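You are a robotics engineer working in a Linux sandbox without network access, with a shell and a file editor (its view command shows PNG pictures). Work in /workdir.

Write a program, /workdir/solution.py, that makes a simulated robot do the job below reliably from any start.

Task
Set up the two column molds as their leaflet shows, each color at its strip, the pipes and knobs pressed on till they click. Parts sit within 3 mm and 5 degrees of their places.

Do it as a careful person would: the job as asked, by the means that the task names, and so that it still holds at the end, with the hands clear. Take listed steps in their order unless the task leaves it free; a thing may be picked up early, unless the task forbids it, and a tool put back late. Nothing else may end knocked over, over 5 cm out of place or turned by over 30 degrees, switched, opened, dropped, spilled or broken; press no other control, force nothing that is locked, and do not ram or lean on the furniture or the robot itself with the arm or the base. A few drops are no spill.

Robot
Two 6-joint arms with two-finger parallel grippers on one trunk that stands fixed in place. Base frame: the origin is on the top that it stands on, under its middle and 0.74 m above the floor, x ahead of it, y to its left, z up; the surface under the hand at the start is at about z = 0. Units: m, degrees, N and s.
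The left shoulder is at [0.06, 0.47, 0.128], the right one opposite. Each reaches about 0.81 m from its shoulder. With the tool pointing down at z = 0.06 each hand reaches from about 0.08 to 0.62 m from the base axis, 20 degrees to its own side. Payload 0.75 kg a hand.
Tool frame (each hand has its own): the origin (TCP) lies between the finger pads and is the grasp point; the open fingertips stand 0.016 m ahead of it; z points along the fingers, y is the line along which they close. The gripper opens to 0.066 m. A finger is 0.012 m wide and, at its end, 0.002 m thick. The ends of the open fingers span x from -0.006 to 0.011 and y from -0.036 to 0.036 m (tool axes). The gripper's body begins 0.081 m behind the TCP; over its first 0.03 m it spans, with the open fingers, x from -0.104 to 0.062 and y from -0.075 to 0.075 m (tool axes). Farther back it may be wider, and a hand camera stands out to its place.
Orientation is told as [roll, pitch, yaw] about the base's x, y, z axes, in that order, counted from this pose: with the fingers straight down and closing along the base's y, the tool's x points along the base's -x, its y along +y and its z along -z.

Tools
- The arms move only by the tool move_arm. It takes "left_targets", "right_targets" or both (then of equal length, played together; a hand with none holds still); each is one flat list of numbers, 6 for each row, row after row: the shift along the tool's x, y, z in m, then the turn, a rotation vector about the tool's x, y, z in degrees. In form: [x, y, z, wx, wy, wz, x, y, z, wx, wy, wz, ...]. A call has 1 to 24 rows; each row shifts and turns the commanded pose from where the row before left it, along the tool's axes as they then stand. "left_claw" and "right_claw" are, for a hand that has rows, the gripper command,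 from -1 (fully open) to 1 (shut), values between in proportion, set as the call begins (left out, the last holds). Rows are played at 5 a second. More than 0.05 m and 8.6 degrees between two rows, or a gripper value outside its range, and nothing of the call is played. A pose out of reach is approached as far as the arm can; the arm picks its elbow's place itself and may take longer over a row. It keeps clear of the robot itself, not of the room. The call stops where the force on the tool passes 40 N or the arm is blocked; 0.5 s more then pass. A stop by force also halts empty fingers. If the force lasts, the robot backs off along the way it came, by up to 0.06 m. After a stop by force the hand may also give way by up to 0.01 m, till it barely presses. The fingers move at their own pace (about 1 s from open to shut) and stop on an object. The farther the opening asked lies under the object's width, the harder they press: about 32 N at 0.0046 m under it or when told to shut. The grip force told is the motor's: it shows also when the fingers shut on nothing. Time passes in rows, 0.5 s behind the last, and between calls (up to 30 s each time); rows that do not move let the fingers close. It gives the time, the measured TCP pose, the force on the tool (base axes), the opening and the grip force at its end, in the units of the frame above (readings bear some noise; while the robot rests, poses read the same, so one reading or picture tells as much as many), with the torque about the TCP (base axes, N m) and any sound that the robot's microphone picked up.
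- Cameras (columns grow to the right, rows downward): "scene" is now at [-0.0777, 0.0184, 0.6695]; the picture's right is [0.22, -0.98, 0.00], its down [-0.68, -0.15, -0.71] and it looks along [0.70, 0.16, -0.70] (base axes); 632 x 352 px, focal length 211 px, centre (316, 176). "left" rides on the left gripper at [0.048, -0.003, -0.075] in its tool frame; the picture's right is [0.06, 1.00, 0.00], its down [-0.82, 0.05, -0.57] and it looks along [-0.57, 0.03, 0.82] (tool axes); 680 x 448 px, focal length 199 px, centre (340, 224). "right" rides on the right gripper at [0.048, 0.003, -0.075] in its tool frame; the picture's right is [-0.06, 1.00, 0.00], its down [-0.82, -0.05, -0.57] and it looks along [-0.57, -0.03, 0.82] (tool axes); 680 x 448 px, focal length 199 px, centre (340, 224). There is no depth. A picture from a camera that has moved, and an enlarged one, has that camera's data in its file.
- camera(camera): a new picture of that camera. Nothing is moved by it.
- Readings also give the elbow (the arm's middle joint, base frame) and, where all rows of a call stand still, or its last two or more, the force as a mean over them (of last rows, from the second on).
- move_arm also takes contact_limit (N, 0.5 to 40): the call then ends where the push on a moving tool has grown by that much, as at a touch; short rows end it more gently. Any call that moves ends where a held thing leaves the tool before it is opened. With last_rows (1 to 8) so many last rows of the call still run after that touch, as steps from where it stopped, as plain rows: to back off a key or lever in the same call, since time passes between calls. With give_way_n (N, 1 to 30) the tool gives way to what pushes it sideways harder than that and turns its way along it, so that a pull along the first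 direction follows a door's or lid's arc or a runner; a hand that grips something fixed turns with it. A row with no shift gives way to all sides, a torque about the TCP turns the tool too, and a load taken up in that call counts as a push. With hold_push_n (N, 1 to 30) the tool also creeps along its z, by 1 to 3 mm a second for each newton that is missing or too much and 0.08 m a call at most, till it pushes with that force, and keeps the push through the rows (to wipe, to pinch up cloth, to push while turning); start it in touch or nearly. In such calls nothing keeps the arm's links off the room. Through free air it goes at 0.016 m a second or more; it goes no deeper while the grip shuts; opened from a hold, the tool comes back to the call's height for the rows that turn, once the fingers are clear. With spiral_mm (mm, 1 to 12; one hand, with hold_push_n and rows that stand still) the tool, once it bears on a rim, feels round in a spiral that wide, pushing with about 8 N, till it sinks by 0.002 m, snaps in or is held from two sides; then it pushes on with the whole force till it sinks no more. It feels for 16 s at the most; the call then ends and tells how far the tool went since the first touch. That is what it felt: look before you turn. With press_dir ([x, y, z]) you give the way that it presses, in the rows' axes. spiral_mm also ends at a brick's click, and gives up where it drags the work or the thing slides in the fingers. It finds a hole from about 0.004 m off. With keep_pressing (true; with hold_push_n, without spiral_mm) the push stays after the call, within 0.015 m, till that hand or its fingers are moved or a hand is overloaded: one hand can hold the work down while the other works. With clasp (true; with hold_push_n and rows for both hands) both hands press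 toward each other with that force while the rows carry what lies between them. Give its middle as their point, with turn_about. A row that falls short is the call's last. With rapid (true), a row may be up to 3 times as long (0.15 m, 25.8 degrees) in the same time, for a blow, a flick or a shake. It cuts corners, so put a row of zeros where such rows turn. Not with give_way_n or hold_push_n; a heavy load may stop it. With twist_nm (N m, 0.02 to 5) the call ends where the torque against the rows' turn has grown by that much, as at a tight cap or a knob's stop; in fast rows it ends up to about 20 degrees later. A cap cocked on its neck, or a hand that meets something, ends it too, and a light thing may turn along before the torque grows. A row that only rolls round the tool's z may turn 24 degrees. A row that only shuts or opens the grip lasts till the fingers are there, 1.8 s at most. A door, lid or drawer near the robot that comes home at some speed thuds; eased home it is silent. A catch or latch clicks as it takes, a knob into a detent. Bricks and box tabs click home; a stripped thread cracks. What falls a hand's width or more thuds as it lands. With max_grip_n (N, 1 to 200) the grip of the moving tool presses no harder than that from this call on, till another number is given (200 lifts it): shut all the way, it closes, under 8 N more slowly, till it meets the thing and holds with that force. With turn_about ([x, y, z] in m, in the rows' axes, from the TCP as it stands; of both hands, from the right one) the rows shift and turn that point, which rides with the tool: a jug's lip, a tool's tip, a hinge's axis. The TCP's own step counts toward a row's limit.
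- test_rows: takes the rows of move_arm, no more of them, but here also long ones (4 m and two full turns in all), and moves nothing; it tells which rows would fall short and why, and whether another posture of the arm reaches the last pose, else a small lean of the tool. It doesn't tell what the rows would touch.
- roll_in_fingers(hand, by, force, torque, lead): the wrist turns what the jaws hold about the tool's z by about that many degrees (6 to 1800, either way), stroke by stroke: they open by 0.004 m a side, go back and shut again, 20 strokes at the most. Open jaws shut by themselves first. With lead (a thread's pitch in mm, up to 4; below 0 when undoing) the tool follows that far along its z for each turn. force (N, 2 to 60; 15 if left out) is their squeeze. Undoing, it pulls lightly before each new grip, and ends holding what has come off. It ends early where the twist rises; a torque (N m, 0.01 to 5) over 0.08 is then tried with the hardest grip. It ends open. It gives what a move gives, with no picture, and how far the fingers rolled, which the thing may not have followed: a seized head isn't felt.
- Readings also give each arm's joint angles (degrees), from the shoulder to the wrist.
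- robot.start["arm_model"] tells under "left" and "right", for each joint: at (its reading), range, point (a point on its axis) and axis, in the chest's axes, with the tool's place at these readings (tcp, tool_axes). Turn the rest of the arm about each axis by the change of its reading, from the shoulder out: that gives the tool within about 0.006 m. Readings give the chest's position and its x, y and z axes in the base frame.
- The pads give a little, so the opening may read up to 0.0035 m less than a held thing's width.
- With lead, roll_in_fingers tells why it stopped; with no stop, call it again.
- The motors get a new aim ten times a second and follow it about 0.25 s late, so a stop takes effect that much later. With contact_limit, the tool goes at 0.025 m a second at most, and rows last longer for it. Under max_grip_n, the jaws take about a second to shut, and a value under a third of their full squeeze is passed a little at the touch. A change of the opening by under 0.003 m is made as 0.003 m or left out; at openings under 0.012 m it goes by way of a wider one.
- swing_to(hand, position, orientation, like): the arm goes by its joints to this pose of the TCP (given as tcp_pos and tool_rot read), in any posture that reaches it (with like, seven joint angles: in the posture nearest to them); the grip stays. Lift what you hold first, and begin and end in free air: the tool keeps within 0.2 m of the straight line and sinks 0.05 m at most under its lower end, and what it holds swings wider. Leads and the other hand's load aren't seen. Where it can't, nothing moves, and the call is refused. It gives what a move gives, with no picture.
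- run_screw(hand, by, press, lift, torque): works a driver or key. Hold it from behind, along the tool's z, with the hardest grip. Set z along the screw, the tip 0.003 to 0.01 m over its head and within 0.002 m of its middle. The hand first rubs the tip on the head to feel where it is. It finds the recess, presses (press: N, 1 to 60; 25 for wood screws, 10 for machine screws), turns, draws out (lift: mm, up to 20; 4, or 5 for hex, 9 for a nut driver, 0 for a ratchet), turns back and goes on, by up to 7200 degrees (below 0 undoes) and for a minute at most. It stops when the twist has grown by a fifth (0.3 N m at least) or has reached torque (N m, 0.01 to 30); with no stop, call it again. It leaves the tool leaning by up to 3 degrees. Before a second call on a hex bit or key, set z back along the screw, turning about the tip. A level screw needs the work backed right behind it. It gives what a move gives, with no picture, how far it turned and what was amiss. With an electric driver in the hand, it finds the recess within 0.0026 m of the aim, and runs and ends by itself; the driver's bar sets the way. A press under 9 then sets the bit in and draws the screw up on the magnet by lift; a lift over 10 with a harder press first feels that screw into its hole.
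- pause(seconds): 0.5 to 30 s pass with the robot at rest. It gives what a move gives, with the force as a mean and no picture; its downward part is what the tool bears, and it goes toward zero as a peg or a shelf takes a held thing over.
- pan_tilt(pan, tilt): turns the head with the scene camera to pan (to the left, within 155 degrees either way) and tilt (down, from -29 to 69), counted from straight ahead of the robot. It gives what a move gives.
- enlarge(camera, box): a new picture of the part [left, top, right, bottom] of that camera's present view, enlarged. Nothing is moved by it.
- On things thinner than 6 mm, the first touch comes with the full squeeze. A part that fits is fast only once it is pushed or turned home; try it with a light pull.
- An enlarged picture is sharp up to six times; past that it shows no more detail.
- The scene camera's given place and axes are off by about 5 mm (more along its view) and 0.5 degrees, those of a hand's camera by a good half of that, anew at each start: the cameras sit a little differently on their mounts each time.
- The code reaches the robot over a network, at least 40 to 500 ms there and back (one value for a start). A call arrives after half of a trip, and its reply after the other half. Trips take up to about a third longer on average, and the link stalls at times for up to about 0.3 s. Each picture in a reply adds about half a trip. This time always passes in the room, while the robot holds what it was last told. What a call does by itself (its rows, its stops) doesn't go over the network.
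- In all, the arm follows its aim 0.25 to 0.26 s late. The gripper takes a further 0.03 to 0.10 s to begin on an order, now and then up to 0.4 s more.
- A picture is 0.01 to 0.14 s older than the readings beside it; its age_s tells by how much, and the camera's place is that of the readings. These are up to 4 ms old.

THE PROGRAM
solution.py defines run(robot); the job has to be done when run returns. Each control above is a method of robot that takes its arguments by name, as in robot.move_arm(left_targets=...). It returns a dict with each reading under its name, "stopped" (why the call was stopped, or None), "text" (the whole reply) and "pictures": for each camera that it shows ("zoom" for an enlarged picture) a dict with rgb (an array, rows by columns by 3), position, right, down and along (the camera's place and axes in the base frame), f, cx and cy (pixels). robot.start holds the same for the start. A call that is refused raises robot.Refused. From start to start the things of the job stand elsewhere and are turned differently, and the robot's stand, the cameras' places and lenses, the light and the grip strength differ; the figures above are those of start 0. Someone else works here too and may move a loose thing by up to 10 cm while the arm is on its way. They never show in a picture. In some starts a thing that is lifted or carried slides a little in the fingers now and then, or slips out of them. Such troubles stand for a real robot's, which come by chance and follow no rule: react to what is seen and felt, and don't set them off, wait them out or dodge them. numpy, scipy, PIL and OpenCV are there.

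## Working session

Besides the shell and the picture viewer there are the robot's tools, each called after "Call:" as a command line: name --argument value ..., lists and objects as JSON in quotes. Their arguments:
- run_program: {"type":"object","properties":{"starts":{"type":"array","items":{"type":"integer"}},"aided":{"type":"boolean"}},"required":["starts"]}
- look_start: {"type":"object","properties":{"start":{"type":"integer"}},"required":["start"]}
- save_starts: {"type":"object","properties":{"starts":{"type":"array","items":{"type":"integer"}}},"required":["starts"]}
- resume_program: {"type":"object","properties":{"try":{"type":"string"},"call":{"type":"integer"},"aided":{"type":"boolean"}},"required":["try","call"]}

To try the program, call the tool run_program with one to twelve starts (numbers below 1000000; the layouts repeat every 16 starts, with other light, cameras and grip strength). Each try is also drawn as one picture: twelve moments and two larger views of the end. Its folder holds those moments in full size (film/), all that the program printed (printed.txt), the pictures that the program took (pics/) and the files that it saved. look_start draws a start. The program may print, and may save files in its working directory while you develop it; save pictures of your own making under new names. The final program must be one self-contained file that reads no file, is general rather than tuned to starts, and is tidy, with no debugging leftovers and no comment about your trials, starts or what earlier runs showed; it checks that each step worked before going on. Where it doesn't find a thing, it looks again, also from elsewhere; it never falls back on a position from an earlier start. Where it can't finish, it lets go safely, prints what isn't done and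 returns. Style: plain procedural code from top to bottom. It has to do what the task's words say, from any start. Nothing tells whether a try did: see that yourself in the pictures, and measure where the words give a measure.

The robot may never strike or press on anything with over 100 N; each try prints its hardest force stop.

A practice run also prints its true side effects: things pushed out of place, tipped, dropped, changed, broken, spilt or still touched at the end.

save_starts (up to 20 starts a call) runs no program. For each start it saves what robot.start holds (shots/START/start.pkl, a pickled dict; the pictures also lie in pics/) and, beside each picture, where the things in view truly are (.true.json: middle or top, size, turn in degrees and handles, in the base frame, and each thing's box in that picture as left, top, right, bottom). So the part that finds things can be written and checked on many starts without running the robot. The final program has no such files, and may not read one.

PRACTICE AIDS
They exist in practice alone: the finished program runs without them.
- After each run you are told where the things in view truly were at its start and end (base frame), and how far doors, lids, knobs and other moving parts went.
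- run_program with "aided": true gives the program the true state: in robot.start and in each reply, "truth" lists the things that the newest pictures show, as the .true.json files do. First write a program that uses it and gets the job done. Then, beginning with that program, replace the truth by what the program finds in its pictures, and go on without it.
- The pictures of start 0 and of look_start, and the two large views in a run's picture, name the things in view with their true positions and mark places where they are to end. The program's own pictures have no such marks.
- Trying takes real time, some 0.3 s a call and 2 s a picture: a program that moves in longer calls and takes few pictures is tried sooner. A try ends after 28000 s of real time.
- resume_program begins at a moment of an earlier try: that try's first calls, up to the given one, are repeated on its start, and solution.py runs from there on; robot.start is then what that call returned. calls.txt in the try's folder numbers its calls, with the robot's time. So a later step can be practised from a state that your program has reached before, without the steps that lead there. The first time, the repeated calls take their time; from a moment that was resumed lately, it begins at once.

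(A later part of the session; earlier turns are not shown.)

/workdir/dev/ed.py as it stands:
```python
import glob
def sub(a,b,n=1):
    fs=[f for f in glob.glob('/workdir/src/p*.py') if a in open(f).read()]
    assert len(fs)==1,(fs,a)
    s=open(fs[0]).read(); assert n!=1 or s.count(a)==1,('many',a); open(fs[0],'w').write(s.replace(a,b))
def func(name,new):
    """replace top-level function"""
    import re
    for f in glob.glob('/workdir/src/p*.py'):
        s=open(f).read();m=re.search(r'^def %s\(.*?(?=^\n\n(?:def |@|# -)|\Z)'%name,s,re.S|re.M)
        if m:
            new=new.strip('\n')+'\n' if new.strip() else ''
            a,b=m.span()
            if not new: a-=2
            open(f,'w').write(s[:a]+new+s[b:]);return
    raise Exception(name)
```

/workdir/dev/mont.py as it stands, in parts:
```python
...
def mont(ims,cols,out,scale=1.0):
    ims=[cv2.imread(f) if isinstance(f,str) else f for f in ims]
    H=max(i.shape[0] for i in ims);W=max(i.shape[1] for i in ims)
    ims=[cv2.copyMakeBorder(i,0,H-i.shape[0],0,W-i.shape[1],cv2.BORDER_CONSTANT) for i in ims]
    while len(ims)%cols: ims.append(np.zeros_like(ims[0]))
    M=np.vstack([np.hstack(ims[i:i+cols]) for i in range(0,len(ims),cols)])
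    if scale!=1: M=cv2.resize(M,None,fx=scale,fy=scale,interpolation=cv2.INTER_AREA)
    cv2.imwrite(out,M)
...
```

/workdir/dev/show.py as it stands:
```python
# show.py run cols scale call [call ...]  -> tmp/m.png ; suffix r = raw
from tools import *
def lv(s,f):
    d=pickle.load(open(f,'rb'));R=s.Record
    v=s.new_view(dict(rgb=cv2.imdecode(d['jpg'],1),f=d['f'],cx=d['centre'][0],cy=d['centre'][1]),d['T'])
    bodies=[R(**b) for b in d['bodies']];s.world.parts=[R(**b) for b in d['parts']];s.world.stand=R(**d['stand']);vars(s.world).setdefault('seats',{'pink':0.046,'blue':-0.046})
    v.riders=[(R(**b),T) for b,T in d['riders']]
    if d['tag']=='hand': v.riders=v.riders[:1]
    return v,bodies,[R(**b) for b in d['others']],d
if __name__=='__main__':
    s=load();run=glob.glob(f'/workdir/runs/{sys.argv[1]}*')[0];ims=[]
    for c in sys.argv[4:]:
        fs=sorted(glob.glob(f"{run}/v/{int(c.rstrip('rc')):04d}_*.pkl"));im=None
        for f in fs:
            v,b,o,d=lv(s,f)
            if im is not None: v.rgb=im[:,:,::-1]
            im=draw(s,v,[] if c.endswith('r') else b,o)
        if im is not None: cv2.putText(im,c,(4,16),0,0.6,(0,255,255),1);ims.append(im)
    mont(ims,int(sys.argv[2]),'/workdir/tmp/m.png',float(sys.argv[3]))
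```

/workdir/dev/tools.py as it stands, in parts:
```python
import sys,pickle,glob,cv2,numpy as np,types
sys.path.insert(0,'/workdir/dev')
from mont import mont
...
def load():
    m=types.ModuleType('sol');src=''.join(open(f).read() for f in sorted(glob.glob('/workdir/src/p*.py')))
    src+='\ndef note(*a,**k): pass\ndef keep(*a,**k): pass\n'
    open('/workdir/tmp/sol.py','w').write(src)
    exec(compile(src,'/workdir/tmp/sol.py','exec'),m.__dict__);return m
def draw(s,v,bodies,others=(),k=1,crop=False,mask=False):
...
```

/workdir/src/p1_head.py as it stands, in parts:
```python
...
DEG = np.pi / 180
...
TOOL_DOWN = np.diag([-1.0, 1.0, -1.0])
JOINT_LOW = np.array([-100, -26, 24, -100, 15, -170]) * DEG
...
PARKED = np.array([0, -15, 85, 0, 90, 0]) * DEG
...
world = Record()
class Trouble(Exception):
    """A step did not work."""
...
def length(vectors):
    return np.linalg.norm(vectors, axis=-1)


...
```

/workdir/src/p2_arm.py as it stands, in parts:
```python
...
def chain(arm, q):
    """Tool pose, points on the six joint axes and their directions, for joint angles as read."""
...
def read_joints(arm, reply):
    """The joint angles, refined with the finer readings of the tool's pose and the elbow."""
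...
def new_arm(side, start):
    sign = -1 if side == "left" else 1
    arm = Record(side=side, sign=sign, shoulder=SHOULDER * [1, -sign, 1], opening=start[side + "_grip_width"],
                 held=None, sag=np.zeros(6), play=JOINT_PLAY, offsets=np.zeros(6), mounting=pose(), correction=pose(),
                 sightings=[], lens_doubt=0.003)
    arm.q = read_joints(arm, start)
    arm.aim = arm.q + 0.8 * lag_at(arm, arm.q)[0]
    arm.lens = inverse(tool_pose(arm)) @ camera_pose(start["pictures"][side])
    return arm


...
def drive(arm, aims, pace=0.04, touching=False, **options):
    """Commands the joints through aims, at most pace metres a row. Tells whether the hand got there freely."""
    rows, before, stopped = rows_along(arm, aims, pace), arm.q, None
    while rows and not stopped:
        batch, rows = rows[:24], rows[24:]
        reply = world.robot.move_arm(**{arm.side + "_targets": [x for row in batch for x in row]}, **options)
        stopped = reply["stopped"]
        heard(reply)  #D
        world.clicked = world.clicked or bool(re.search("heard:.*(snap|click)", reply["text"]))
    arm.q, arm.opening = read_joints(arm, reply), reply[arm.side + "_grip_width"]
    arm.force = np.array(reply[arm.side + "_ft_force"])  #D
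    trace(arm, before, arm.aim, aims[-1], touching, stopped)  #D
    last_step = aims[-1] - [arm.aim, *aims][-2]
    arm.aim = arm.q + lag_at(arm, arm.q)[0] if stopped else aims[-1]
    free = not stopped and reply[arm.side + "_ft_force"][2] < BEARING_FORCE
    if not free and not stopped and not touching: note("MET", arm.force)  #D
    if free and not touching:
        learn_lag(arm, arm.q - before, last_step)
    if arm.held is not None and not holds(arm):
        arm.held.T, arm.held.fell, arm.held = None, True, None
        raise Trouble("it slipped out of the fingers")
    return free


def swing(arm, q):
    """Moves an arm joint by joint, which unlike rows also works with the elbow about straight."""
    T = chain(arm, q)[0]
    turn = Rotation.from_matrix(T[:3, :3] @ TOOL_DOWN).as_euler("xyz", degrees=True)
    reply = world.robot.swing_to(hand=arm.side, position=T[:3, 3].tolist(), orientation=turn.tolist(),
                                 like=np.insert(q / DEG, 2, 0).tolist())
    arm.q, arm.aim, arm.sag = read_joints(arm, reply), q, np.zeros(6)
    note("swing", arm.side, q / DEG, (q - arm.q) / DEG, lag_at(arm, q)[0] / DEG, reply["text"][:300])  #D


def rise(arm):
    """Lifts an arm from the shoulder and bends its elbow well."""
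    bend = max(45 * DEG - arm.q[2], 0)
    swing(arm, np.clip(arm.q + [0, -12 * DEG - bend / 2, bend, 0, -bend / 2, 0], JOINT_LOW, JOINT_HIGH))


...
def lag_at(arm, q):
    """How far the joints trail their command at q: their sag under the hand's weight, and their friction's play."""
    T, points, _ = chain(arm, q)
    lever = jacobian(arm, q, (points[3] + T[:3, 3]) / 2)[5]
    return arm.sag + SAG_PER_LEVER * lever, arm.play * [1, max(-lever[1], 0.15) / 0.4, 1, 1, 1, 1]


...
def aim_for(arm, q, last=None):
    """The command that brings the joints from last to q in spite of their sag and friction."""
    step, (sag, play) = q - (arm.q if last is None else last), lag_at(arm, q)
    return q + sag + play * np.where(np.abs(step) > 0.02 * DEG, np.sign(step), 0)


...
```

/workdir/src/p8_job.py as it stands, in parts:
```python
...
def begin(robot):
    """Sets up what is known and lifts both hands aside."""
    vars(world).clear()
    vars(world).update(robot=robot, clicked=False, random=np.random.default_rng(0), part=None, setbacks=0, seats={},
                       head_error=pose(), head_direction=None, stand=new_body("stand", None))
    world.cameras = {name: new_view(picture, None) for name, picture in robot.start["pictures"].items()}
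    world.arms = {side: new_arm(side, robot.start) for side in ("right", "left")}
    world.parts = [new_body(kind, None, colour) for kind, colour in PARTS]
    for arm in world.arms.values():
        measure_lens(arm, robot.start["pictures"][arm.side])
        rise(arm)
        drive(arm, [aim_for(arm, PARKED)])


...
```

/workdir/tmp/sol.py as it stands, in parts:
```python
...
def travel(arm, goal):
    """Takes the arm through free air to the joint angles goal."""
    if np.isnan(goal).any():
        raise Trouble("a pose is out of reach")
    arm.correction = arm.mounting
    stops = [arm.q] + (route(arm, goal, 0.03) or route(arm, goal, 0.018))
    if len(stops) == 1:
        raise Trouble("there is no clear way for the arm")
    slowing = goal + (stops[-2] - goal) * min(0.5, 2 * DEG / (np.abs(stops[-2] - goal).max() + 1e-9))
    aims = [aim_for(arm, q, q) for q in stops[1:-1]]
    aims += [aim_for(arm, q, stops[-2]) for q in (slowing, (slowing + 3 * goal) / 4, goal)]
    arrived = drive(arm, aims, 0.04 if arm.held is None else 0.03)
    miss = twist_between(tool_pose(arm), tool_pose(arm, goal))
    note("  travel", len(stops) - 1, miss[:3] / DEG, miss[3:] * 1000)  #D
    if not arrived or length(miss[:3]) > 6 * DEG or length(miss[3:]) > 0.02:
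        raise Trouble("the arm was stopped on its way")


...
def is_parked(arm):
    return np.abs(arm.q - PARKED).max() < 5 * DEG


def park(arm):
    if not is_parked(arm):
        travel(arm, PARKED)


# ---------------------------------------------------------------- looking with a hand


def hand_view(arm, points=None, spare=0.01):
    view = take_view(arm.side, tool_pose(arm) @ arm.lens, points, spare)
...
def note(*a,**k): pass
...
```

```bash
cd /workdir/dev; cat > /tmp/e3.py <<'E'
import sys;sys.path.insert(0,'/workdir/dev')
from ed import *
sub('''        rise(arm)
        drive(arm, [aim_for(arm, PARKED)])
''','')
sub('''    """Sets up what is known and lifts both hands aside."""''','''    """Sets up what is known at the start."""''')
func('park','''
def park(arm):
    """Takes an arm up and aside: as long as nothing has been located, straight up first."""
    if not is_parked(arm) and world.stand.T is None:
        rise(arm)
        drive(arm, [aim_for(arm, PARKED)])
    elif not is_parked(arm):
        travel(arm, PARKED)
''')
sub('''    arm.aim = arm.q + 0.8 * lag_at(arm, arm.q)[0]
''','''    arm.aim, arm.adrift = arm.q + lag_at(arm, arm.q)[0], True
''')
sub('''    arm.aim = arm.q + lag_at(arm, arm.q)[0] if stopped else aims[-1]
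''','''    arm.aim, arm.adrift = (arm.q + lag_at(arm, arm.q)[0], True) if stopped else (aims[-1], arm.adrift)
''')
func('swing','''
def swing(arm, q):
    """Commands the joints to q outright. Unlike rows, that works whatever the last command and the elbow's bend."""
    T = chain(arm, q)[0]
    turn = Rotation.from_matrix(T[:3, :3] @ TOOL_DOWN).as_euler("xyz", degrees=True)
    reply = world.robot.swing_to(hand=arm.side, position=T[:3, 3].tolist(), orientation=turn.tolist(),
                                 like=np.insert(q / DEG, 2, 0).tolist())
    arm.q, arm.aim, arm.sag, arm.adrift = read_joints(arm, reply), q, np.zeros(6), bool(reply["stopped"])
    note("swing", arm.side, q / DEG, (q - arm.q) / DEG, lag_at(arm, q)[0] / DEG, reply["stopped"])  #D
    if arm.adrift:
        raise Trouble("the arm was stopped on its way")
''')
sub('''    arm.correction = arm.mounting
    stops = [arm.q]''','''    if arm.q[2] < JOINT_LOW[2] - 5 * DEG:
        rise(arm)
    elif arm.adrift:
        swing(arm, arm.q + lag_at(arm, arm.q)[0])
    arm.correction = arm.mounting
    stops = [arm.q]''')
sub('''    if not arrived or length(miss[:3]) > 6 * DEG or length(miss[3:]) > 0.02:
        raise''','''    if not arrived or length(miss[:3]) > 6 * DEG or length(miss[3:]) > 0.02:
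        arm.adrift = True
        raise''')
E
python3 /tmp/e3.py; cd ..; awk '/==== STEP.*bar/{f=1} f' runs/040_start143/log.txt | grep -vE " steer| glide|in place|follow" | cut -c1-190 | head -230
```

```text
250 ==== STEP (bar None) clock 380.90 real 346
251   travel 1 [-0.229 0.240 -0.104] [2.3 -0.6 -1.2]
256 plan bar None left 0.00 1.13 True
258   travel 1 [0.593 0.564 -0.191] [0.1 4.1 -2.2]
259 look bar [-0.038 -0.073 -0.263] [0.13 -0.78 -0.50] 1.00 199
261 look bar [-0.053 -0.088 0.029] [-0.196 -0.267 0.304] 1.00 232
264 look bar [-0.064 -0.115 -0.041] [0.221 0.004 -0.003] 1.00 235
266 gripped 0.021 [0.076 -0.523 0.018] [0.66 0.08 -0.12]
267 STOPPED stopped in row 6 (left hand): the held thing left the tool; the commanded pose is now the measured one
267 TROUBLE it slipped out of the fingers
269   travel 1 [-0.041 -0.269 -0.180] [5.4 -4.3 1.5]
275 search bar tan [0.248 0.352 0.007] 0.003 0.275 0.544 -25.86
275 search bar tan [0.247 0.351 0.011] 89.99 0.237 0.472 -45.45
275 search bar tan [0.248 0.354 0.011] 90.00 0.328 0.475 -17.04
275 search bar tan [0.249 0.354 0.008] 179.99 0.327 0.547 -19.99
276 search bar tan [0.239 0.358 0.007] 0.000 0.244 0.438 -32.18
276 search bar tan [0.234 0.356 0.011] 89.99 0.209 0.433 -53.06
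277 search bar tan [0.271 0.343 0.007] 0.001 0.220 0.461 -37.03
277 search bar tan [0.268 0.342 0.011] 89.99 0.175 0.393 -62.53
277 search bar tan [0.268 0.346 0.011] 90.00 0.250 0.385 -35.30
278 search bar tan [0.248 0.352 0.008] 0.004 0.278 0.548 -25.05
278 search bar tan [0.246 0.351 0.011] 89.99 0.227 0.455 -47.97
278 search bar tan [0.248 0.354 0.011] 90.00 0.300 0.448 -23.64
278 search bar tan [0.249 0.354 0.008] 179.99 0.317 0.530 -22.80
279 search bar tan [0.240 0.357 0.007] 0.001 0.245 0.430 -31.81
279 search bar tan [0.234 0.356 0.011] 90.00 0.212 0.438 -52.31
280 search bar tan [0.271 0.346 0.007] 0.001 0.173 0.322 -46.22
280 search bar tan [0.268 0.342 0.011] 89.99 0.176 0.393 -62.17
280 search bar tan [0.268 0.346 0.011] 90.01 0.290 0.459 -26.05
288 search bar tan [0.251 0.352 0.007] 0.001 0.201 0.391 -41.02
288 search bar tan [0.248 0.351 0.011] 89.99 0.234 0.467 -46.27
288 search bar tan [0.248 0.354 0.011] 90.00 0.293 0.449 -25.32
288 search bar tan [0.250 0.353 0.008] 179.99 0.351 0.587 -13.51
289 search bar tan [0.271 0.342 0.007] 0.002 0.199 0.434 -40.92
289 search bar tan [0.263 0.344 0.011] 89.99 0.208 0.433 -52.99
289 search bar tan [0.264 0.348 0.011] 90.01 0.241 0.388 -37.46
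289 search bar tan [0.272 0.345 0.007] 180.00 0.257 0.464 -39.42
290 search bar tan [0.236 0.357 0.008] 0.003 0.227 0.477 -35.54
291 search bar tan [0.249 0.353 0.007] 0.001 0.227 0.411 -35.59
291 search bar tan [0.247 0.351 0.011] 89.99 0.224 0.438 -49.03
291 search bar tan [0.248 0.354 0.011] 90.00 0.293 0.453 -25.15
291 search bar tan [0.251 0.355 0.007] 180.00 0.250 0.421 -41.71
292 search bar tan [0.271 0.342 0.008] 0.002 0.203 0.453 -40.13
292 search bar tan [0.263 0.344 0.011] 89.99 0.205 0.432 -54.26
292 search bar tan [0.264 0.347 0.011] 90.01 0.296 0.468 -24.63
292 search bar tan [0.271 0.345 0.007] 180.00 0.217 0.387 -50.54
293 search bar tan [0.235 0.357 0.007] 0.002 0.223 0.469 -36.30
301 search bar tan [0.247 0.352 0.008] 0.003 0.300 0.555 -20.05
301 search bar tan [0.247 0.350 0.011] 90.00 0.237 0.450 -44.79
301 search bar tan [0.249 0.353 0.011] 90.00 0.271 0.396 -29.30
301 search bar tan [0.248 0.354 0.008] 179.99 0.301 0.503 -26.99
302 search bar tan [0.235 0.357 0.008] 0.002 0.244 0.461 -31.30
302 search bar tan [0.233 0.356 0.011] 90.00 0.220 0.434 -48.88
302 search bar tan [0.236 0.358 0.011] 90.00 0.252 0.379 -34.09
303 search bar tan [0.271 0.342 0.008] 0.003 0.203 0.436 -40.03
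303 search bar tan [0.268 0.341 0.011] 89.99 0.138 0.315 -70.91
304 search bar tan [0.247 0.352 0.007] 0.002 0.263 0.475 -27.56
304 search bar tan [0.247 0.350 0.011] 90.00 0.227 0.441 -47.47
304 search bar tan [0.249 0.352 0.011] 90.00 0.302 0.437 -22.28
304 search bar tan [0.248 0.354 0.008] 179.99 0.283 0.469 -32.02
305 search bar tan [0.233 0.358 0.007] 0.002 0.192 0.368 -41.70
305 search bar tan [0.233 0.356 0.011] 90.00 0.173 0.356 -61.71
305 search bar tan [0.236 0.358 0.011] 90.00 0.226 0.349 -39.96
306 search bar tan [0.271 0.342 0.008] 0.003 0.211 0.448 -38.30
306 search bar tan [0.268 0.341 0.011] 89.99 0.163 0.372 -64.19
307   travel 1 [-0.046 0.300 -0.051] [-2.7 -2.5 0.1]
309   travel 1 [-0.376 -0.342 -0.148] [3.3 -1.7 0.3]
310   travel 1 [-0.474 0.137 -0.154] [-0.5 -1.3 0.5]
312 search bar tan [0.508 -0.248 0.007] 0.00 0.00 0.00 -0.00
312 search bar tan [0.504 -0.280 0.007] 0.00 -0.150 0.00 -0.00
312 search bar tan [0.508 -0.236 0.011] 90.00 0.00 0.00 -0.00
312 search bar tan [0.508 -0.236 0.011] 90.00 0.00 0.00 -0.00
313 search bar tan [0.516 -0.204 0.007] 0.00 0.00 0.00 -0.00
314   travel 1 [-0.130 -0.029 0.482] [2.5 -1.2 0.7]
315   travel 1 [0.048 -0.427 0.195] [-0.1 -0.2 -2.3]
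316 sight [3.2 -1.2 -0.8] [-8.5 9.5 -7.4] ((stand 139 0.80) (cup 44 0.89) (cup 54 0.667))
317 sight [-0.0 -1.0 -0.0] [-4.6 0.0 -0.9] ((stand 404 0.88) (cup 129 0.82) (cup 166 0.602))
317 calibrated right 1 [1.0 0.4 0.7 -1.1 -5.0 1.4 -0.0 -0.0 0.0] [-11.7 -2.9 -2.6] [0.028 -0.104 0.018] [0.085 0.019 0.045] 0.543
318   travel 1 [-0.235 0.218 0.348] [-1.1 0.4 -1.2]
319 sight [1.9 0.6 0.5] [-0.1 -3.5 6.6] ((stand 132 0.76) (cup 44 0.89) (cup 59 0.97))
320 sight [0.108 0.147 -0.204] [0.3 -1.4 -0.2] ((stand 406 0.78) (cup 135 0.92) (cup 182 0.90))
321   travel 1 [-0.276 -0.037 0.034] [-0.7 -2.0 -4.1]
322 sight [-0.6 0.2 -2.2] [8.2 -3.0 -0.2] ((stand 132 0.92) (cup 41 0.85) (cup 50 0.96))
323 sight [-0.31 0.84 -0.01] [2.5 -0.3 4.7] ((stand 494 0.98) (cup 153 0.97) (cup 192 0.98))
323 calibrated right 2 [0.4 0.0 -0.6 0.3 -2.3 1.5 -0.3 -0.4 0.0] [-7.0 -0.2 -3.6] [0.039 -0.330 -0.199] [0.3 1.3 0.2] 1.34
325   travel 1 [0.023 -0.251 -0.134] [0.46 0.68 0.54]
326 sight [0.524 0.305 -0.196] [-0.0 -3.1 0.4] ((stand 112 0.96) (cup 40 0.82) (cup 55 0.95))
327 sight [-0.017 0.072 0.060] [0.68 0.13 0.33] ((stand 297 0.99) (cup 108 0.88) (cup 151 0.95))
327 calibrated right 3 [-0.4 0.3 -0.4 1.2 -2.5 0.4 -0.1 -0.5 -0.0] [-10.7 0.9 -1.9] [0.246 -0.187 -0.209] [0.4 1.3 0.2] 1.29
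329   travel 1 [0.033 0.006 0.131] [-0.08 0.77 -0.60]
330 sight [-0.256 0.314 -0.178] [2.4 -1.3 2.3] ((stand 426 0.99) (cup 172 0.94) (cup 179 0.98))
330 dropped [7.2 0.4 1.6 1.9]
330 calibrated right 3 [-0.2 -0.0 -0.2 0.9 -2.4 0.4 0.0 -0.0 -0.0] [-8.4 0.3 -1.3] [-0.030 -0.000 -0.026] [0.185 0.200 0.040] 0.387
331   travel 2 [0.062 0.162 0.061] [-1.6 0.3 -0.9]
332 sight [0.045 -0.072 -0.053] [-0.84 0.11 -0.12] ((stand 355 0.99) (cup 107 0.90) (cup 190 0.97))
332 calibrated right 4 [-0.2 -0.1 -0.1 0.9 -2.4 0.4 0.1 -0.0 -0.0] [-9.0 0.7 -1.5] [-0.034 -0.019 -0.047] [0.377 0.333 0.104] 0.369
333   travel 1 [-0.279 0.247 -0.060] [0.1 0.4 -2.1]
334 sight [-0.027 0.235 0.241] [1.0 0.9 0.9] ((stand 403 0.96) (cup 135 0.84) (cup 209 0.96))
334 calibrated right 5 [-0.1 -0.0 -0.3 0.8 -2.3 0.6 0.1 -0.1 -0.0] [-7.9 -0.2 -1.7] [-0.055 -0.107 -0.003] [0.404 0.085 0.297] 0.433
336   travel 1 [0.050 0.051 0.216] [0.207 -0.515 -0.518]
337 sight [0.180 0.134 0.021] [0.5 -1.1 0.1] ((stand 482 0.99) (cup 186 0.97) (cup 209 0.97))
337 calibrated right 6 [-0.0 -0.2 -0.2 0.8 -2.3 0.5 -0.0 0.0 -0.0] [-7.5 -0.4 -1.8] [-0.091 -0.083 0.031] [0.301 -0.124 0.472] 0.447
338   travel 2 [-0.022 -0.144 -0.131] [-0.21 -0.69 0.52]
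340   travel 1 [0.217 0.066 0.058] [-1.9 0.0 0.8]
342   travel 1 [0.081 0.008 0.183] [0.1 2.6 0.1]
344 search bar tan [0.307 -0.230 0.007] 0.007 0.086 0.453 -117.17
346   travel 1 [0.203 0.152 0.091] [3.2 -0.4 -1.9]
347   travel 1 [0.007 -0.072 -0.101] [1.0 1.1 0.7]
349 search bar tan [0.253 0.356 0.007] 0.000 0.466 0.666 40.60
349 search bar tan [0.258 0.350 0.011] 90.01 0.615 0.676 184.00
349 search bar tan [0.248 0.350 0.011] 89.99 0.456 0.72 41.61
349 search bar tan [0.251 0.357 0.008] 180.00 0.462 0.660 53.07
350 search bar tan [0.274 0.346 0.007] 0.002 0.436 0.623 22.59
350 search bar tan [0.268 0.342 0.011] 90.00 0.372 0.606 -21.44
350 search bar tan [0.268 0.356 0.011] 90.03 0.648 0.72 217.32
351 search bar tan [0.236 0.363 0.007] 0.001 0.452 0.645 31.30
351 search bar tan [0.220 0.360 0.011] 90.00 0.246 0.615 -110.16
352   travel 1 [-0.037 -0.081 0.205] [2.8 0.2 0.7]
352 plan bar None left -71.57 10.00 False
354   travel 1 [0.050 -0.151 -0.233] [-0.6 1.4 0.7]
355 look bar [-0.446 0.177 0.104] [-8.6 3.9 4.1] 0.87 380
355 look bar [-0.1 -0.1 178.0] [-16.8 -23.4 -1.4] 0.524 347
357 look bar [-0.112 0.012 0.032] [-4.7 1.8 -0.6] 0.84 319
360 look bar [-0.039 -0.045 -0.025] [-1.6 0.8 -1.5] 0.80 276
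363 gripped 0.009 [-0.1 -1.3 -0.1] [-0.3 1.0 -1.5]
364 STOPPED stopped in row 9 (left hand): the held thing left the tool; the commanded pose is now the measured one
364 TROUBLE it slipped out of the fingers
366   travel 1 [-0.394 0.112 0.122] [3.4 -2.2 -2.5]
374 search bar tan [0.254 0.361 0.008] 0.001 0.470 0.636 14.24
374 search bar tan [0.256 0.364 0.008] 180.00 0.415 0.593 4.19
374 search bar tan [0.254 0.361 0.011] 90.00 0.71 0.71 86.40
374 search bar tan [0.255 0.364 0.011] 90.00 0.438 0.625 8.77
375 search bar tan [0.269 0.355 0.008] 0.001 0.476 0.609 15.31
375 search bar tan [0.271 0.358 0.008] 180.00 0.332 0.474 -18.80
375 search bar tan [0.274 0.352 0.011] 90.00 0.424 0.546 6.63
375 search bar tan [0.271 0.357 0.011] 90.00 0.429 0.612 6.61
376 search bar tan [0.233 0.370 0.008] 0.001 0.372 0.531 -5.82
376 plan bar None left 45.00 8.37 False
378   travel 1 [-0.217 -0.181 -0.117] [-0.3 0.3 2.7]
379 look bar [-0.117 0.034 -0.269] [-0.5 -1.8 -1.4] 0.83 237
379 look bar [0.0 -0.1 179.8] [6.3 16.2 -5.0] 0.93 209
379 TROUBLE it lies the other way round
381   travel 1 [-0.132 0.217 0.246] [2.5 -0.3 -0.6]
386 plan bar None left -71.57 9.19 False
388   travel 1 [-0.082 -0.404 -0.239] [1.1 -0.8 1.3]
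389 look bar [-0.036 0.010 -0.071] [4.4 -1.3 -5.7] 0.95 221
389 look bar [-0.1 0.2 -179.9] [-6.7 -17.5 -2.1] 0.94 197
391 look bar [-0.054 0.022 0.050] [1.5 -1.1 1.7] 0.93 242
395 look bar [0.003 -0.017 0.034] [3.7 -1.1 2.0] 0.97 216
397 gripped 0.014 [-0.118 0.207 -0.068] [1.2 0.9 1.7]
399 in hand bar [-1.1 9.6 -0.3] [-3.7 0.1 -2.9] (0.564 0.606) 236 0.014
399 TROUBLE it can't be set down as it is held
401   travel 1 [-0.170 0.081 0.104] [5.1 -1.6 -1.2]
407   travel 1 [0.256 0.287 -0.234] [0.87 -0.53 -0.84]
408 in hand bar [-0.3 8.2 -0.8] [5.4 0.3 -3.5] (0.664 0.670) 206 0.014
414   travel 1 [-0.039 0.247 0.490] [2.7 -0.0 -1.9]
419 lost bar tan 0.81 inf
420 search bar tan [0.262 0.368 0.003] 89.76 0.551 0.79 8.53
420 search bar tan [0.256 0.361 0.007] 0.001 0.508 0.675 1.57
420 search bar tan [0.271 0.356 0.007] 0.001 0.376 0.538 -24.94
420 search bar tan [0.256 0.360 0.011] 90.00 0.76 0.76 72.51
420 search bar tan [0.258 0.364 0.011] 90.00 0.482 0.688 -4.22
420 search bar tan [0.258 0.363 0.007] 180.00 0.360 0.514 -38.57
420 search bar tan [0.273 0.357 0.008] 179.99 0.388 0.555 -30.76
421 search bar tan [0.242 0.367 0.008] 0.001 0.399 0.539 -20.58
421 search bar tan [0.241 0.366 0.011] 90.00 0.355 0.507 -39.96
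421 search bar tan [0.237 0.372 0.011] 90.00 0.416 0.552 -19.77
421 plan bar None left 45.00 8.21 False
423   travel 1 [0.134 -0.081 -0.132] [-0.02 0.83 -0.20]
424 look bar [-0.057 0.013 -0.203] [-0.6 -1.5 -0.8] 0.81 237
424 look bar [-0.0 0.0 179.7] [5.0 16.8 -1.8] 0.78 250
426 look bar [-0.093 0.069 0.030] [-0.04 -0.05 -0.85] 0.82 265
429 look bar [-0.027 -0.000 0.058] [0.128 0.124 -0.563] 0.79 249
433 gripped 0.009 [-0.05 -0.76 -0.16] [-0.2 0.4 -1.5]
435 in hand bar [1.1 1.1 0.2] [0.1 -0.3 2.6] (0.99 0.92) 183 0.009
435 TROUBLE it can't be set down as it is held
437   travel 1 [-0.077 0.209 0.049] [5.5 -0.7 -2.9]
443   travel 1 [-0.030 0.001 -0.066] [-0.5 1.0 0.3]
444 in hand bar [1.6 -1.2 0.1] [-0.2 -0.2 1.7] (1.00 0.95) 265 0.009
450   travel 1 [-0.306 -0.082 0.043] [4.0 -3.0 -1.5]
455 lost bar tan 0.78 inf
456 search bar tan [0.259 0.363 0.005] 90.27 0.89 0.89 76.49
456 search bar tan [0.256 0.362 0.007] 0.001 0.417 0.596 -16.81
456 search bar tan [0.257 0.361 0.011] 90.00 0.73 0.73 62.95
456 search bar tan [0.258 0.364 0.011] 90.00 0.439 0.627 -14.26
456 search bar tan [0.258 0.365 0.007] 180.00 0.356 0.509 -39.68
457 search bar tan [0.272 0.355 0.008] 0.001 0.404 0.557 -19.43
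457 search bar tan [0.273 0.357 0.008] 179.99 0.403 0.575 -26.87
458 search bar tan [0.231 0.374 0.007] 0.001 0.258 0.368 -49.36
458 search bar tan [0.241 0.367 0.011] 90.00 0.365 0.521 -37.20
458 search bar tan [0.238 0.373 0.011] 90.00 0.437 0.548 -14.92
458 plan bar None left 45.00 11.01 False
460   travel 1 [-0.005 -0.018 0.113] [0.173 -0.458 0.588]
461 look bar [0.080 -0.014 -0.293] [-3.4 -4.3 -3.1] 0.94 245
461 look bar [1.1 0.4 179.6] [5.2 12.7 -5.5] 0.93 189
463 look bar [-0.012 -0.012 0.056] [0.314 0.421 -0.540] 0.88 218
466 look bar [-0.005 -0.023 -0.004] [-0.0 0.0 2.0] 0.90 214
467 gripped 0.009 [0.044 -0.161 0.360] [-0.1 -0.1 2.0]
469 in hand bar [-0.161 -0.466 -0.512] [-0.032 -0.197 -0.578] (1.01 0.94) 204 0.009
469 TROUBLE it can't be set down as it is held
471   travel 1 [-0.171 0.399 0.266] [3.5 -0.5 -2.8]
477   travel 1 [0.021 -0.183 -0.035] [0.9 -0.5 2.5]
478 in hand bar [0.212 -0.222 0.060] [0.272 -0.067 -0.125] (1.00 0.95) 203 0.009
480 STOPPED stopped in row 6 (left hand): the force on the tool changed by as much as was asked; the commanded pose now lies on the row's line, as far along as the tool got
484   travel 1 [-0.507 -0.208 0.009] [3.4 -1.7 -2.3]
489 lost bar tan 0.79 inf
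490 search bar tan [0.260 0.363 0.004] 90.17 0.85 0.85 67.77
490 search bar tan [0.257 0.360 0.007] 0.002 0.442 0.631 -11.80
490 search bar tan [0.258 0.363 0.011] 90.00 0.460 0.658 -9.25
490 search bar tan [0.257 0.359 0.011] 90.00 0.77 0.77 74.15
490 search bar tan [0.259 0.362 0.008] 179.99 0.445 0.636 -15.15
491 search bar tan [0.244 0.365 0.008] 0.001 0.393 0.543 -22.00
491 search bar tan [0.244 0.369 0.007] 180.00 0.346 0.494 -42.50
492 search bar tan [0.284 0.349 0.008] 0.001 0.318 0.455 -36.68
492 search bar tan [0.271 0.353 0.011] 90.00 0.360 0.514 -38.59
492 search bar tan [0.273 0.357 0.011] 90.00 0.407 0.581 -21.45
492 plan bar None left 45.00 9.26 False
494   travel 1 [-0.12 -0.55 -0.66] [4.1 -0.1 0.2]
495 look bar [-0.06 0.00 -0.72] [0.0 -1.1 -0.4] 0.87 243
495 look bar [0.0 -0.0 177.3] [10.2 13.3 -1.1] 0.657 280
497 look bar [-0.052 -0.032 0.022] [-0.3 0.0 -2.9] 0.85 269
501 look bar [-0.026 -0.010 0.462] [0.1 0.0 -4.1] 0.86 203
503 gripped 0.009 [-0.047 -0.539 -0.375] [0.4 1.1 1.3]
505 in hand bar [0.573 -0.153 -0.092] [-0.36 -0.23 -0.69] (0.96 0.89) 207 0.009
505 TROUBLE it can't be set down as it is held
507   travel 1 [-0.513 -0.082 0.205] [2.4 -2.4 -0.2]
513 STOPPED stopped in row 8 (left hand): the held thing left the tool; the commanded pose is now the measured one
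513 HEARD heard: thud
513 TROUBLE it slipped out of the fingers
515   travel 1 [-0.507 -0.055 0.324] [2.0 0.2 0.4]
```

View /workdir/runs/040_start143/film.png

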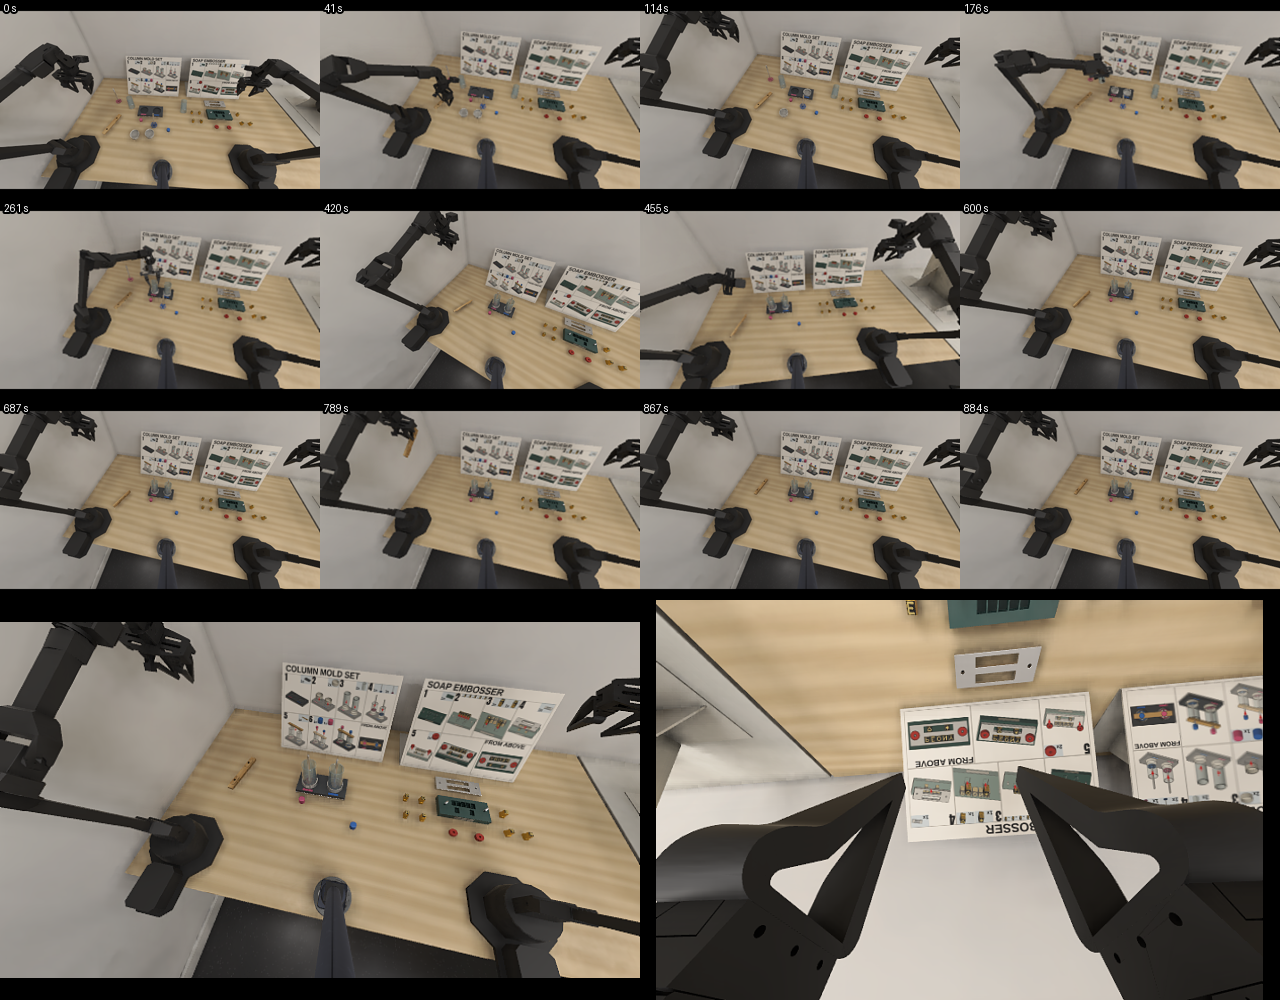

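```bash
cd /workdir/dev; ls ../runs/040_start143/v | awk -F_ '$1>=268 && $1<=430' | tr '\n' ' '; cat > show1.py <<'E'
# show1.py run cols scale file-prefix ... (one panel a file; suffix r = raw)
from show import *
s=load();run=glob.glob(f'/workdir/runs/{sys.argv[1]}*')[0];ims=[]
for c in sys.argv[4:]:
    raw=c.endswith(':r');c=c.replace(':r','')
    v,b,o,d=lv(s,f'{run}/v/{c}.pkl');im=draw(s,v,[] if raw else b,o);cv2.putText(im,c,(4,16),0,0.6,(0,255,255),1);ims.append(im)
mont(ims,int(sys.argv[2]),'/workdir/tmp/m.png',float(sys.argv[3]))
E
python3 show1.py 040_start143 3 0.75 0379_look:r 0379_look 0379_lookf 0389_look:r 0389_look 0389_lookf 0461_look:r 0461_look 0461_lookf 0374_search:r 0374_search 0355_look; ls ../runs/040_start143/pics | sed -n '1,400p' | awk -F_ '$1>=270 && $1<=280' | tr '\n' ' '
```

```text
0273_place.pkl 0274_place.pkl 0280_overview.pkl 0286_place.pkl 0287_place.pkl 0293_overview.pkl 0299_place.pkl 0300_place.pkl 0306_overview.pkl 0316_sight.pkl 0317_sight.pkl 0319_sight.pkl 0320_sight.pkl 0322_sight.pkl 0323_sight.pkl 0326_sight.pkl 0327_sight.pkl 0330_sight.pkl 0332_sight.pkl 0334_sight.pkl 0337_sight.pkl 0349_search.pkl 0350_search.pkl 0355_look.pkl 0355_lookf.pkl 0357_look.pkl 0360_look.pkl 0372_place.pkl 0373_place.pkl 0374_search.pkl 0376_overview.pkl 0379_look.pkl 0379_lookf.pkl 0385_place.pkl 0386_overview.pkl 0386_place.pkl 0389_look.pkl 0389_lookf.pkl 0391_look.pkl 0395_look.pkl 0399_hand.pkl 0405_place.pkl 0406_overview.pkl 0406_place.pkl 0408_hand.pkl 0418_place.pkl 0419_place.pkl 0420_search.pkl 0421_overview.pkl 0424_look.pkl 0424_lookf.pkl 0426_look.pkl 0429_look.pkl 270_zoom.json 270_zoom.png 276_zoom.json 276_zoom.png 
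```

View /workdir/tmp/m.png

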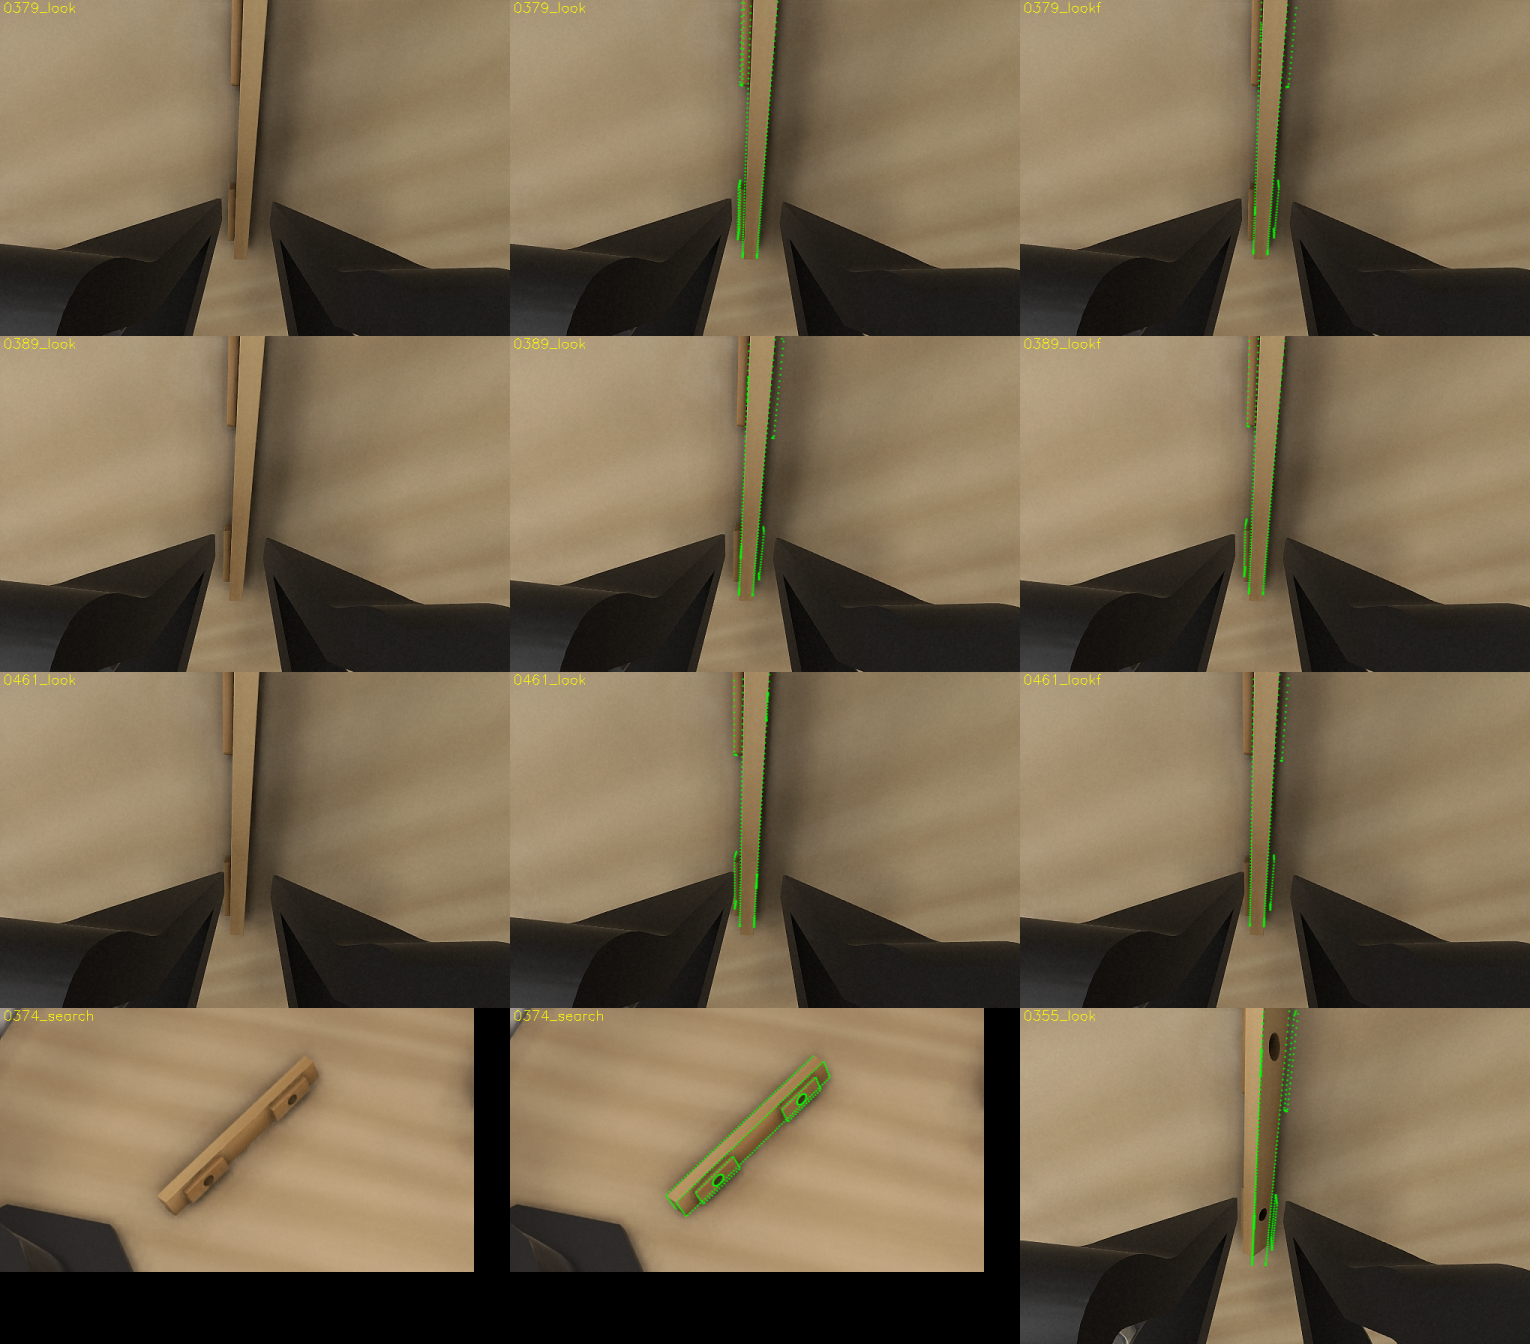

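```bash
cd /workdir; sed -n 1,190p src/p4_find.py
```

```text
# ---------------------------------------------------------------- finding things


@lru_cache(maxsize=None)
def surface(kind):
    """Points on the outside of a body."""
    def rings(radius, heights):
        return np.vstack([ring(radius, z, 0.012)[:, :3] for z in heights])

    def slab(half_width, half_length, heights):
        return np.vstack([rectangle(half_width, half_length, z, 0.008)[:, :3] for z in heights])

    return {
        "stand": slab(STAND_HALF_WIDTH, STAND_HALF_LENGTH, (0, STAND_HEIGHT)),
        "cup": rings(CUP_RADIUS, (0, CUP_HEIGHT)),
        "pipe": rings(PIPE_RADIUS, np.linspace(0, PIPE_LENGTH, 5)),
        "screen": np.vstack([rings(DISC_RADIUS, (0, DISC_HEIGHT)),
                             rings(ROD_RADIUS, np.linspace(0.02, ROD_LENGTH, 9))[::4]]),
        "bar": slab(BAR_HALF_WIDTH, BAR_HALF_LENGTH, (0, BAR_HEIGHT)),
        "knob": rings(KNOB_RADIUS, (0, KNOB_HEIGHT)),
    }[kind]


def height_of(kind):
    return surface(kind)[:, 2].max()


def middle_of(body):
    return carry(body.T, height_of(body.kind) / 2 * UP)


def tipped(kind, degrees):
    """The pose of a part on the table that is tipped this far, with its middle over the origin."""
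    R = spin(1, degrees * DEG)
    middle = middle_of(new_body(kind, pose(R=R)))
    return pose([-middle[0], -middle[1], -(surface(kind) @ R.T)[:, 2].min()], R)


def rest_poses(kind):
    """The ways a part can rest on the table, the usual one first."""
    tips = {"stand": [0], "cup": [0, 180, 90], "pipe": [90, 0], "screen": [0, 97],
            "bar": [0, 180, 90, 270], "knob": [0, 90, 180]}
    return [tipped(kind, degrees) for degrees in tips[kind]]


def is_on_edge(kind, T):
    return kind == "bar" and abs(T[2, 0]) > 0.8


def flipped(kind, T):
    """The pose of a part that lies in the same place with its top and foot exchanged."""
    return T @ pose((height_of(kind) + LUG_HEIGHT * is_on_edge(kind, T)) * UP, spin(0, np.pi))


def looks_same_turned(kind, T):
    return kind not in ("stand", "bar") and abs(T[2, 2]) > 0.9


def colour_marks(kind, colour):
    """Groups of points of a body, each with the colour that shows there."""
    points = surface(kind)
    if kind == "stand":
        strips = [[STRIP_X, side * SEAT_OFFSET + y, STAND_HEIGHT] for side in (-1, 1) for y in (-0.013, 0, 0.013)]
        return [("dark", points[points[:, 0] > -0.03][::3] * [0.85, 0.93, 1]), ("strip", np.array(strips))]
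    if kind == "screen":
        return [(colour, np.vstack([ring(DISC_RADIUS - 0.002, 0.002, 1)[:, :3], ring(0.004, 0.006, 1)[::2, :3]]))]
    middle = points.mean(0)
    return [(colour, middle + (points - middle) * ([0.6, 0.95, 0.6] if kind == "bar" else [0.85, 0.85, 0.93]))]


def colour_centre(body, T):
    return carry(T, colour_marks(body.kind, body.colour)[0][1].mean(0))


def ramp(values, start, full):
    return np.clip((values - start) / (full - start), 0, 1)


def on_table(view, pixels, z=0.0):
    """Where the rays through these pixels meet a level plane."""
    rays = np.concatenate([(pixels - view.centre) / view.f, np.ones(pixels.shape[:-1] + (1,))], -1) @ view.T[:3, :3].T
    return view.T[:3, 3] + rays * ((z - view.T[2, 3]) / np.minimum(rays[..., 2], -1e-3))[..., None]


def pixel_grid(view):
    return np.moveaxis(np.indices(view.size[::-1])[::-1], 0, -1) + 0.5


def colour_maps(view):
    """For each colour of the kit, how much each pixel has it, judged against the table's wood."""
    if not hasattr(view, "colours"):
        tones = blurred(view, 0.7)
        places = on_table(view, pixel_grid(view)[::4, ::4])
        near = (places[..., 0] > 0) & (places[..., 0] < 0.55) & (np.abs(places[..., 1] - 0.1) < 0.45)
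        samples = tones[::4, ::4][near] if near.sum() > 300 else tones[::4, ::4].reshape(-1, 3)
        samples = samples[samples[:, 0] > np.percentile(samples[:, 0], 90) - 0.6]
        wood = np.median(samples[samples[:, 1] > np.percentile(samples[:, 1], 80) - 0.12], 0)
        light, yellow, red = np.moveaxis(tones - wood, 2, 0)
        view.colours = {
            "blue": ramp(yellow, -0.4, -0.55) * ramp(red, -0.15, -0.28),
            "pink": ramp(red, 0.12, 0.24) * ramp(yellow, 0.1, -0.02),
            "grey": (ramp(yellow, -0.07, -0.13) * ramp(yellow, -0.6, -0.45)
                     * ramp(red, 0.04, -0.01) * ramp(light, -0.75, -0.5)),
            "tan": ramp(yellow, 0.05, 0.12) * ramp(yellow, 0.55, 0.4) * ramp(red, 0.3, 0.22),
            "dark": ramp(light, -0.4, -0.65) * ramp(yellow, -0.08, -0.16),
            "wood": ramp(np.abs(yellow), 0.16, 0.1) * ramp(np.abs(red), 0.13, 0.08) * ramp(light, -0.8, -0.6),
        }
        view.colours["strip"] = np.maximum(view.colours["blue"], view.colours["pink"])
    return view.colours


def sample(view, image, points):
    """The image's values where these points show; zero outside of it."""
    pixels = project(view, points)
    u, v = np.moveaxis(np.clip(pixels, 0, view.size - 1).astype(int), -1, 0)
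    values = image[v, u]
    values[~in_frame(view, pixels)] = 0
    return values


def colour_score(view, kind, colour, T, unclaimed=1):
    """How well the picture has a body's colours if the body is at these poses."""
    scores = [sample(view, colour_maps(view)[name] * unclaimed, carry(T, points)).mean(-1)
              for name, points in colour_marks(kind, colour)]
    return np.prod(scores, 0) ** (1 / len(scores))


def silhouettes(view, bodies, margin):
    """The pixels that the bodies cover, and those within margin pixels of them."""
    mask = np.zeros(view.size[::-1], np.uint8)
    for body in bodies:
        points = surface(body.kind)
        pieces = [points[points[:, 2] < 0.01], points[points[:, 2] > 0.01]] if body.kind == "screen" else [points]
        for piece in pieces:
            pixels = np.clip(project(view, carry(body.T, piece)), -3000, 3000)
            cv2.fillConvexPoly(mask, cv2.convexHull(pixels.astype(np.int32)), 1)
    return cv2.dilate(mask, cv2.getStructuringElement(cv2.MORPH_ELLIPSE, (2 * margin + 1,) * 2)) > 0


def before_backdrop(points):
    """How far points lie in front of the leaflets, which lean back."""
    return np.interp(points[..., 1], GRID_Y, world.backdrop) + points[..., 2] * LEAFLET_SLOPE - points[..., 0]


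def guesses(view, kind, colour, known):
    """Likely poses of a part on the table by its colours, the best first."""
    places = TABLE[(TABLE[..., 0] > 0.02) & (np.abs(TABLE[..., 1] - 0.1) < 0.48) & (before_backdrop(TABLE) > 0.008)]
    places = places[distance_to(places + 0.01 * UP, known) > 0.006]
    beyond = before_backdrop(on_table(view, pixel_grid(view))) < 0
    unclaimed = np.where(silhouettes(view, known, 1) | beyond, 0.4, 1).astype(np.float32)
    name, marks = colour_marks(kind, colour)[0]
    nearby = cv2.dilate(cv2.blur(colour_maps(view)[name] * unclaimed, (3, 3)), np.ones((5, 5)))
    found = []
    for rank, rest in enumerate(rest_poses(kind)):
        turns = [0] if looks_same_turned(kind, rest) else np.arange(0, 360 if kind == "stand" else 180, 6) * DEG
        ranked = []
        for turn in turns:
            T = pose(R=spin(2, turn)) @ rest
            probes = carry(T, marks[::len(marks) // 7])
            likely = places[sample(view, nearby, places + probes.mean(0)) > 0.35]
            likely = likely[sample(view, nearby, likely[:, None] + probes).mean(1) > 0.45]
            poses = shifted(T, likely)
            ranked += zip(colour_score(view, kind, colour, poses, unclaimed) - 0.2 * (rank > 0), likely, poses)
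        kept = []
        for score, place, T in sorted(ranked, key=lambda entry: -entry[0]):
            if score < 0.25 or len(kept) == 3:
                break
            if all(length(place - other) > 0.03 for other in kept):
                kept.append(place)
                found.append((score, T))
    return [T for _, T in sorted(found, key=lambda entry: -entry[0])]


def holes_agree(view, body, others):
    """From 0 to 1, how well the picture has dark holes where a bar or knob should show them, and only there."""
    sight = unit(carry(inverse(body.T), view.T[:3, 3]))
    if body.kind not in ("bar", "knob") or abs(sight[2]) < 0.3:
        return 0.7
    holes, beside = ((-SEAT_OFFSET, SEAT_OFFSET), 0.01) if body.kind == "bar" else ((0,), 0.007)
    face = height_of(body.kind) * (sight[2] > 0)
    spots = carry(body.T, [[[0, y + side * beside, face] for side in (0, -1, 1)] for y in holes])
    light = sample(view, blurred(view, 0.7)[..., 0], spots[~hidden(spots[:, 0], view.T[:3, 3], others)])
    darkness = ramp(light @ [1, -0.5, -0.5], -0.1, -0.5).mean() if len(light) else 0.7
    return 1 - darkness if body.kind == "knob" and face else darkness


def level_grid(reach, step):
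    """Level shifts by up to reach either way."""
```

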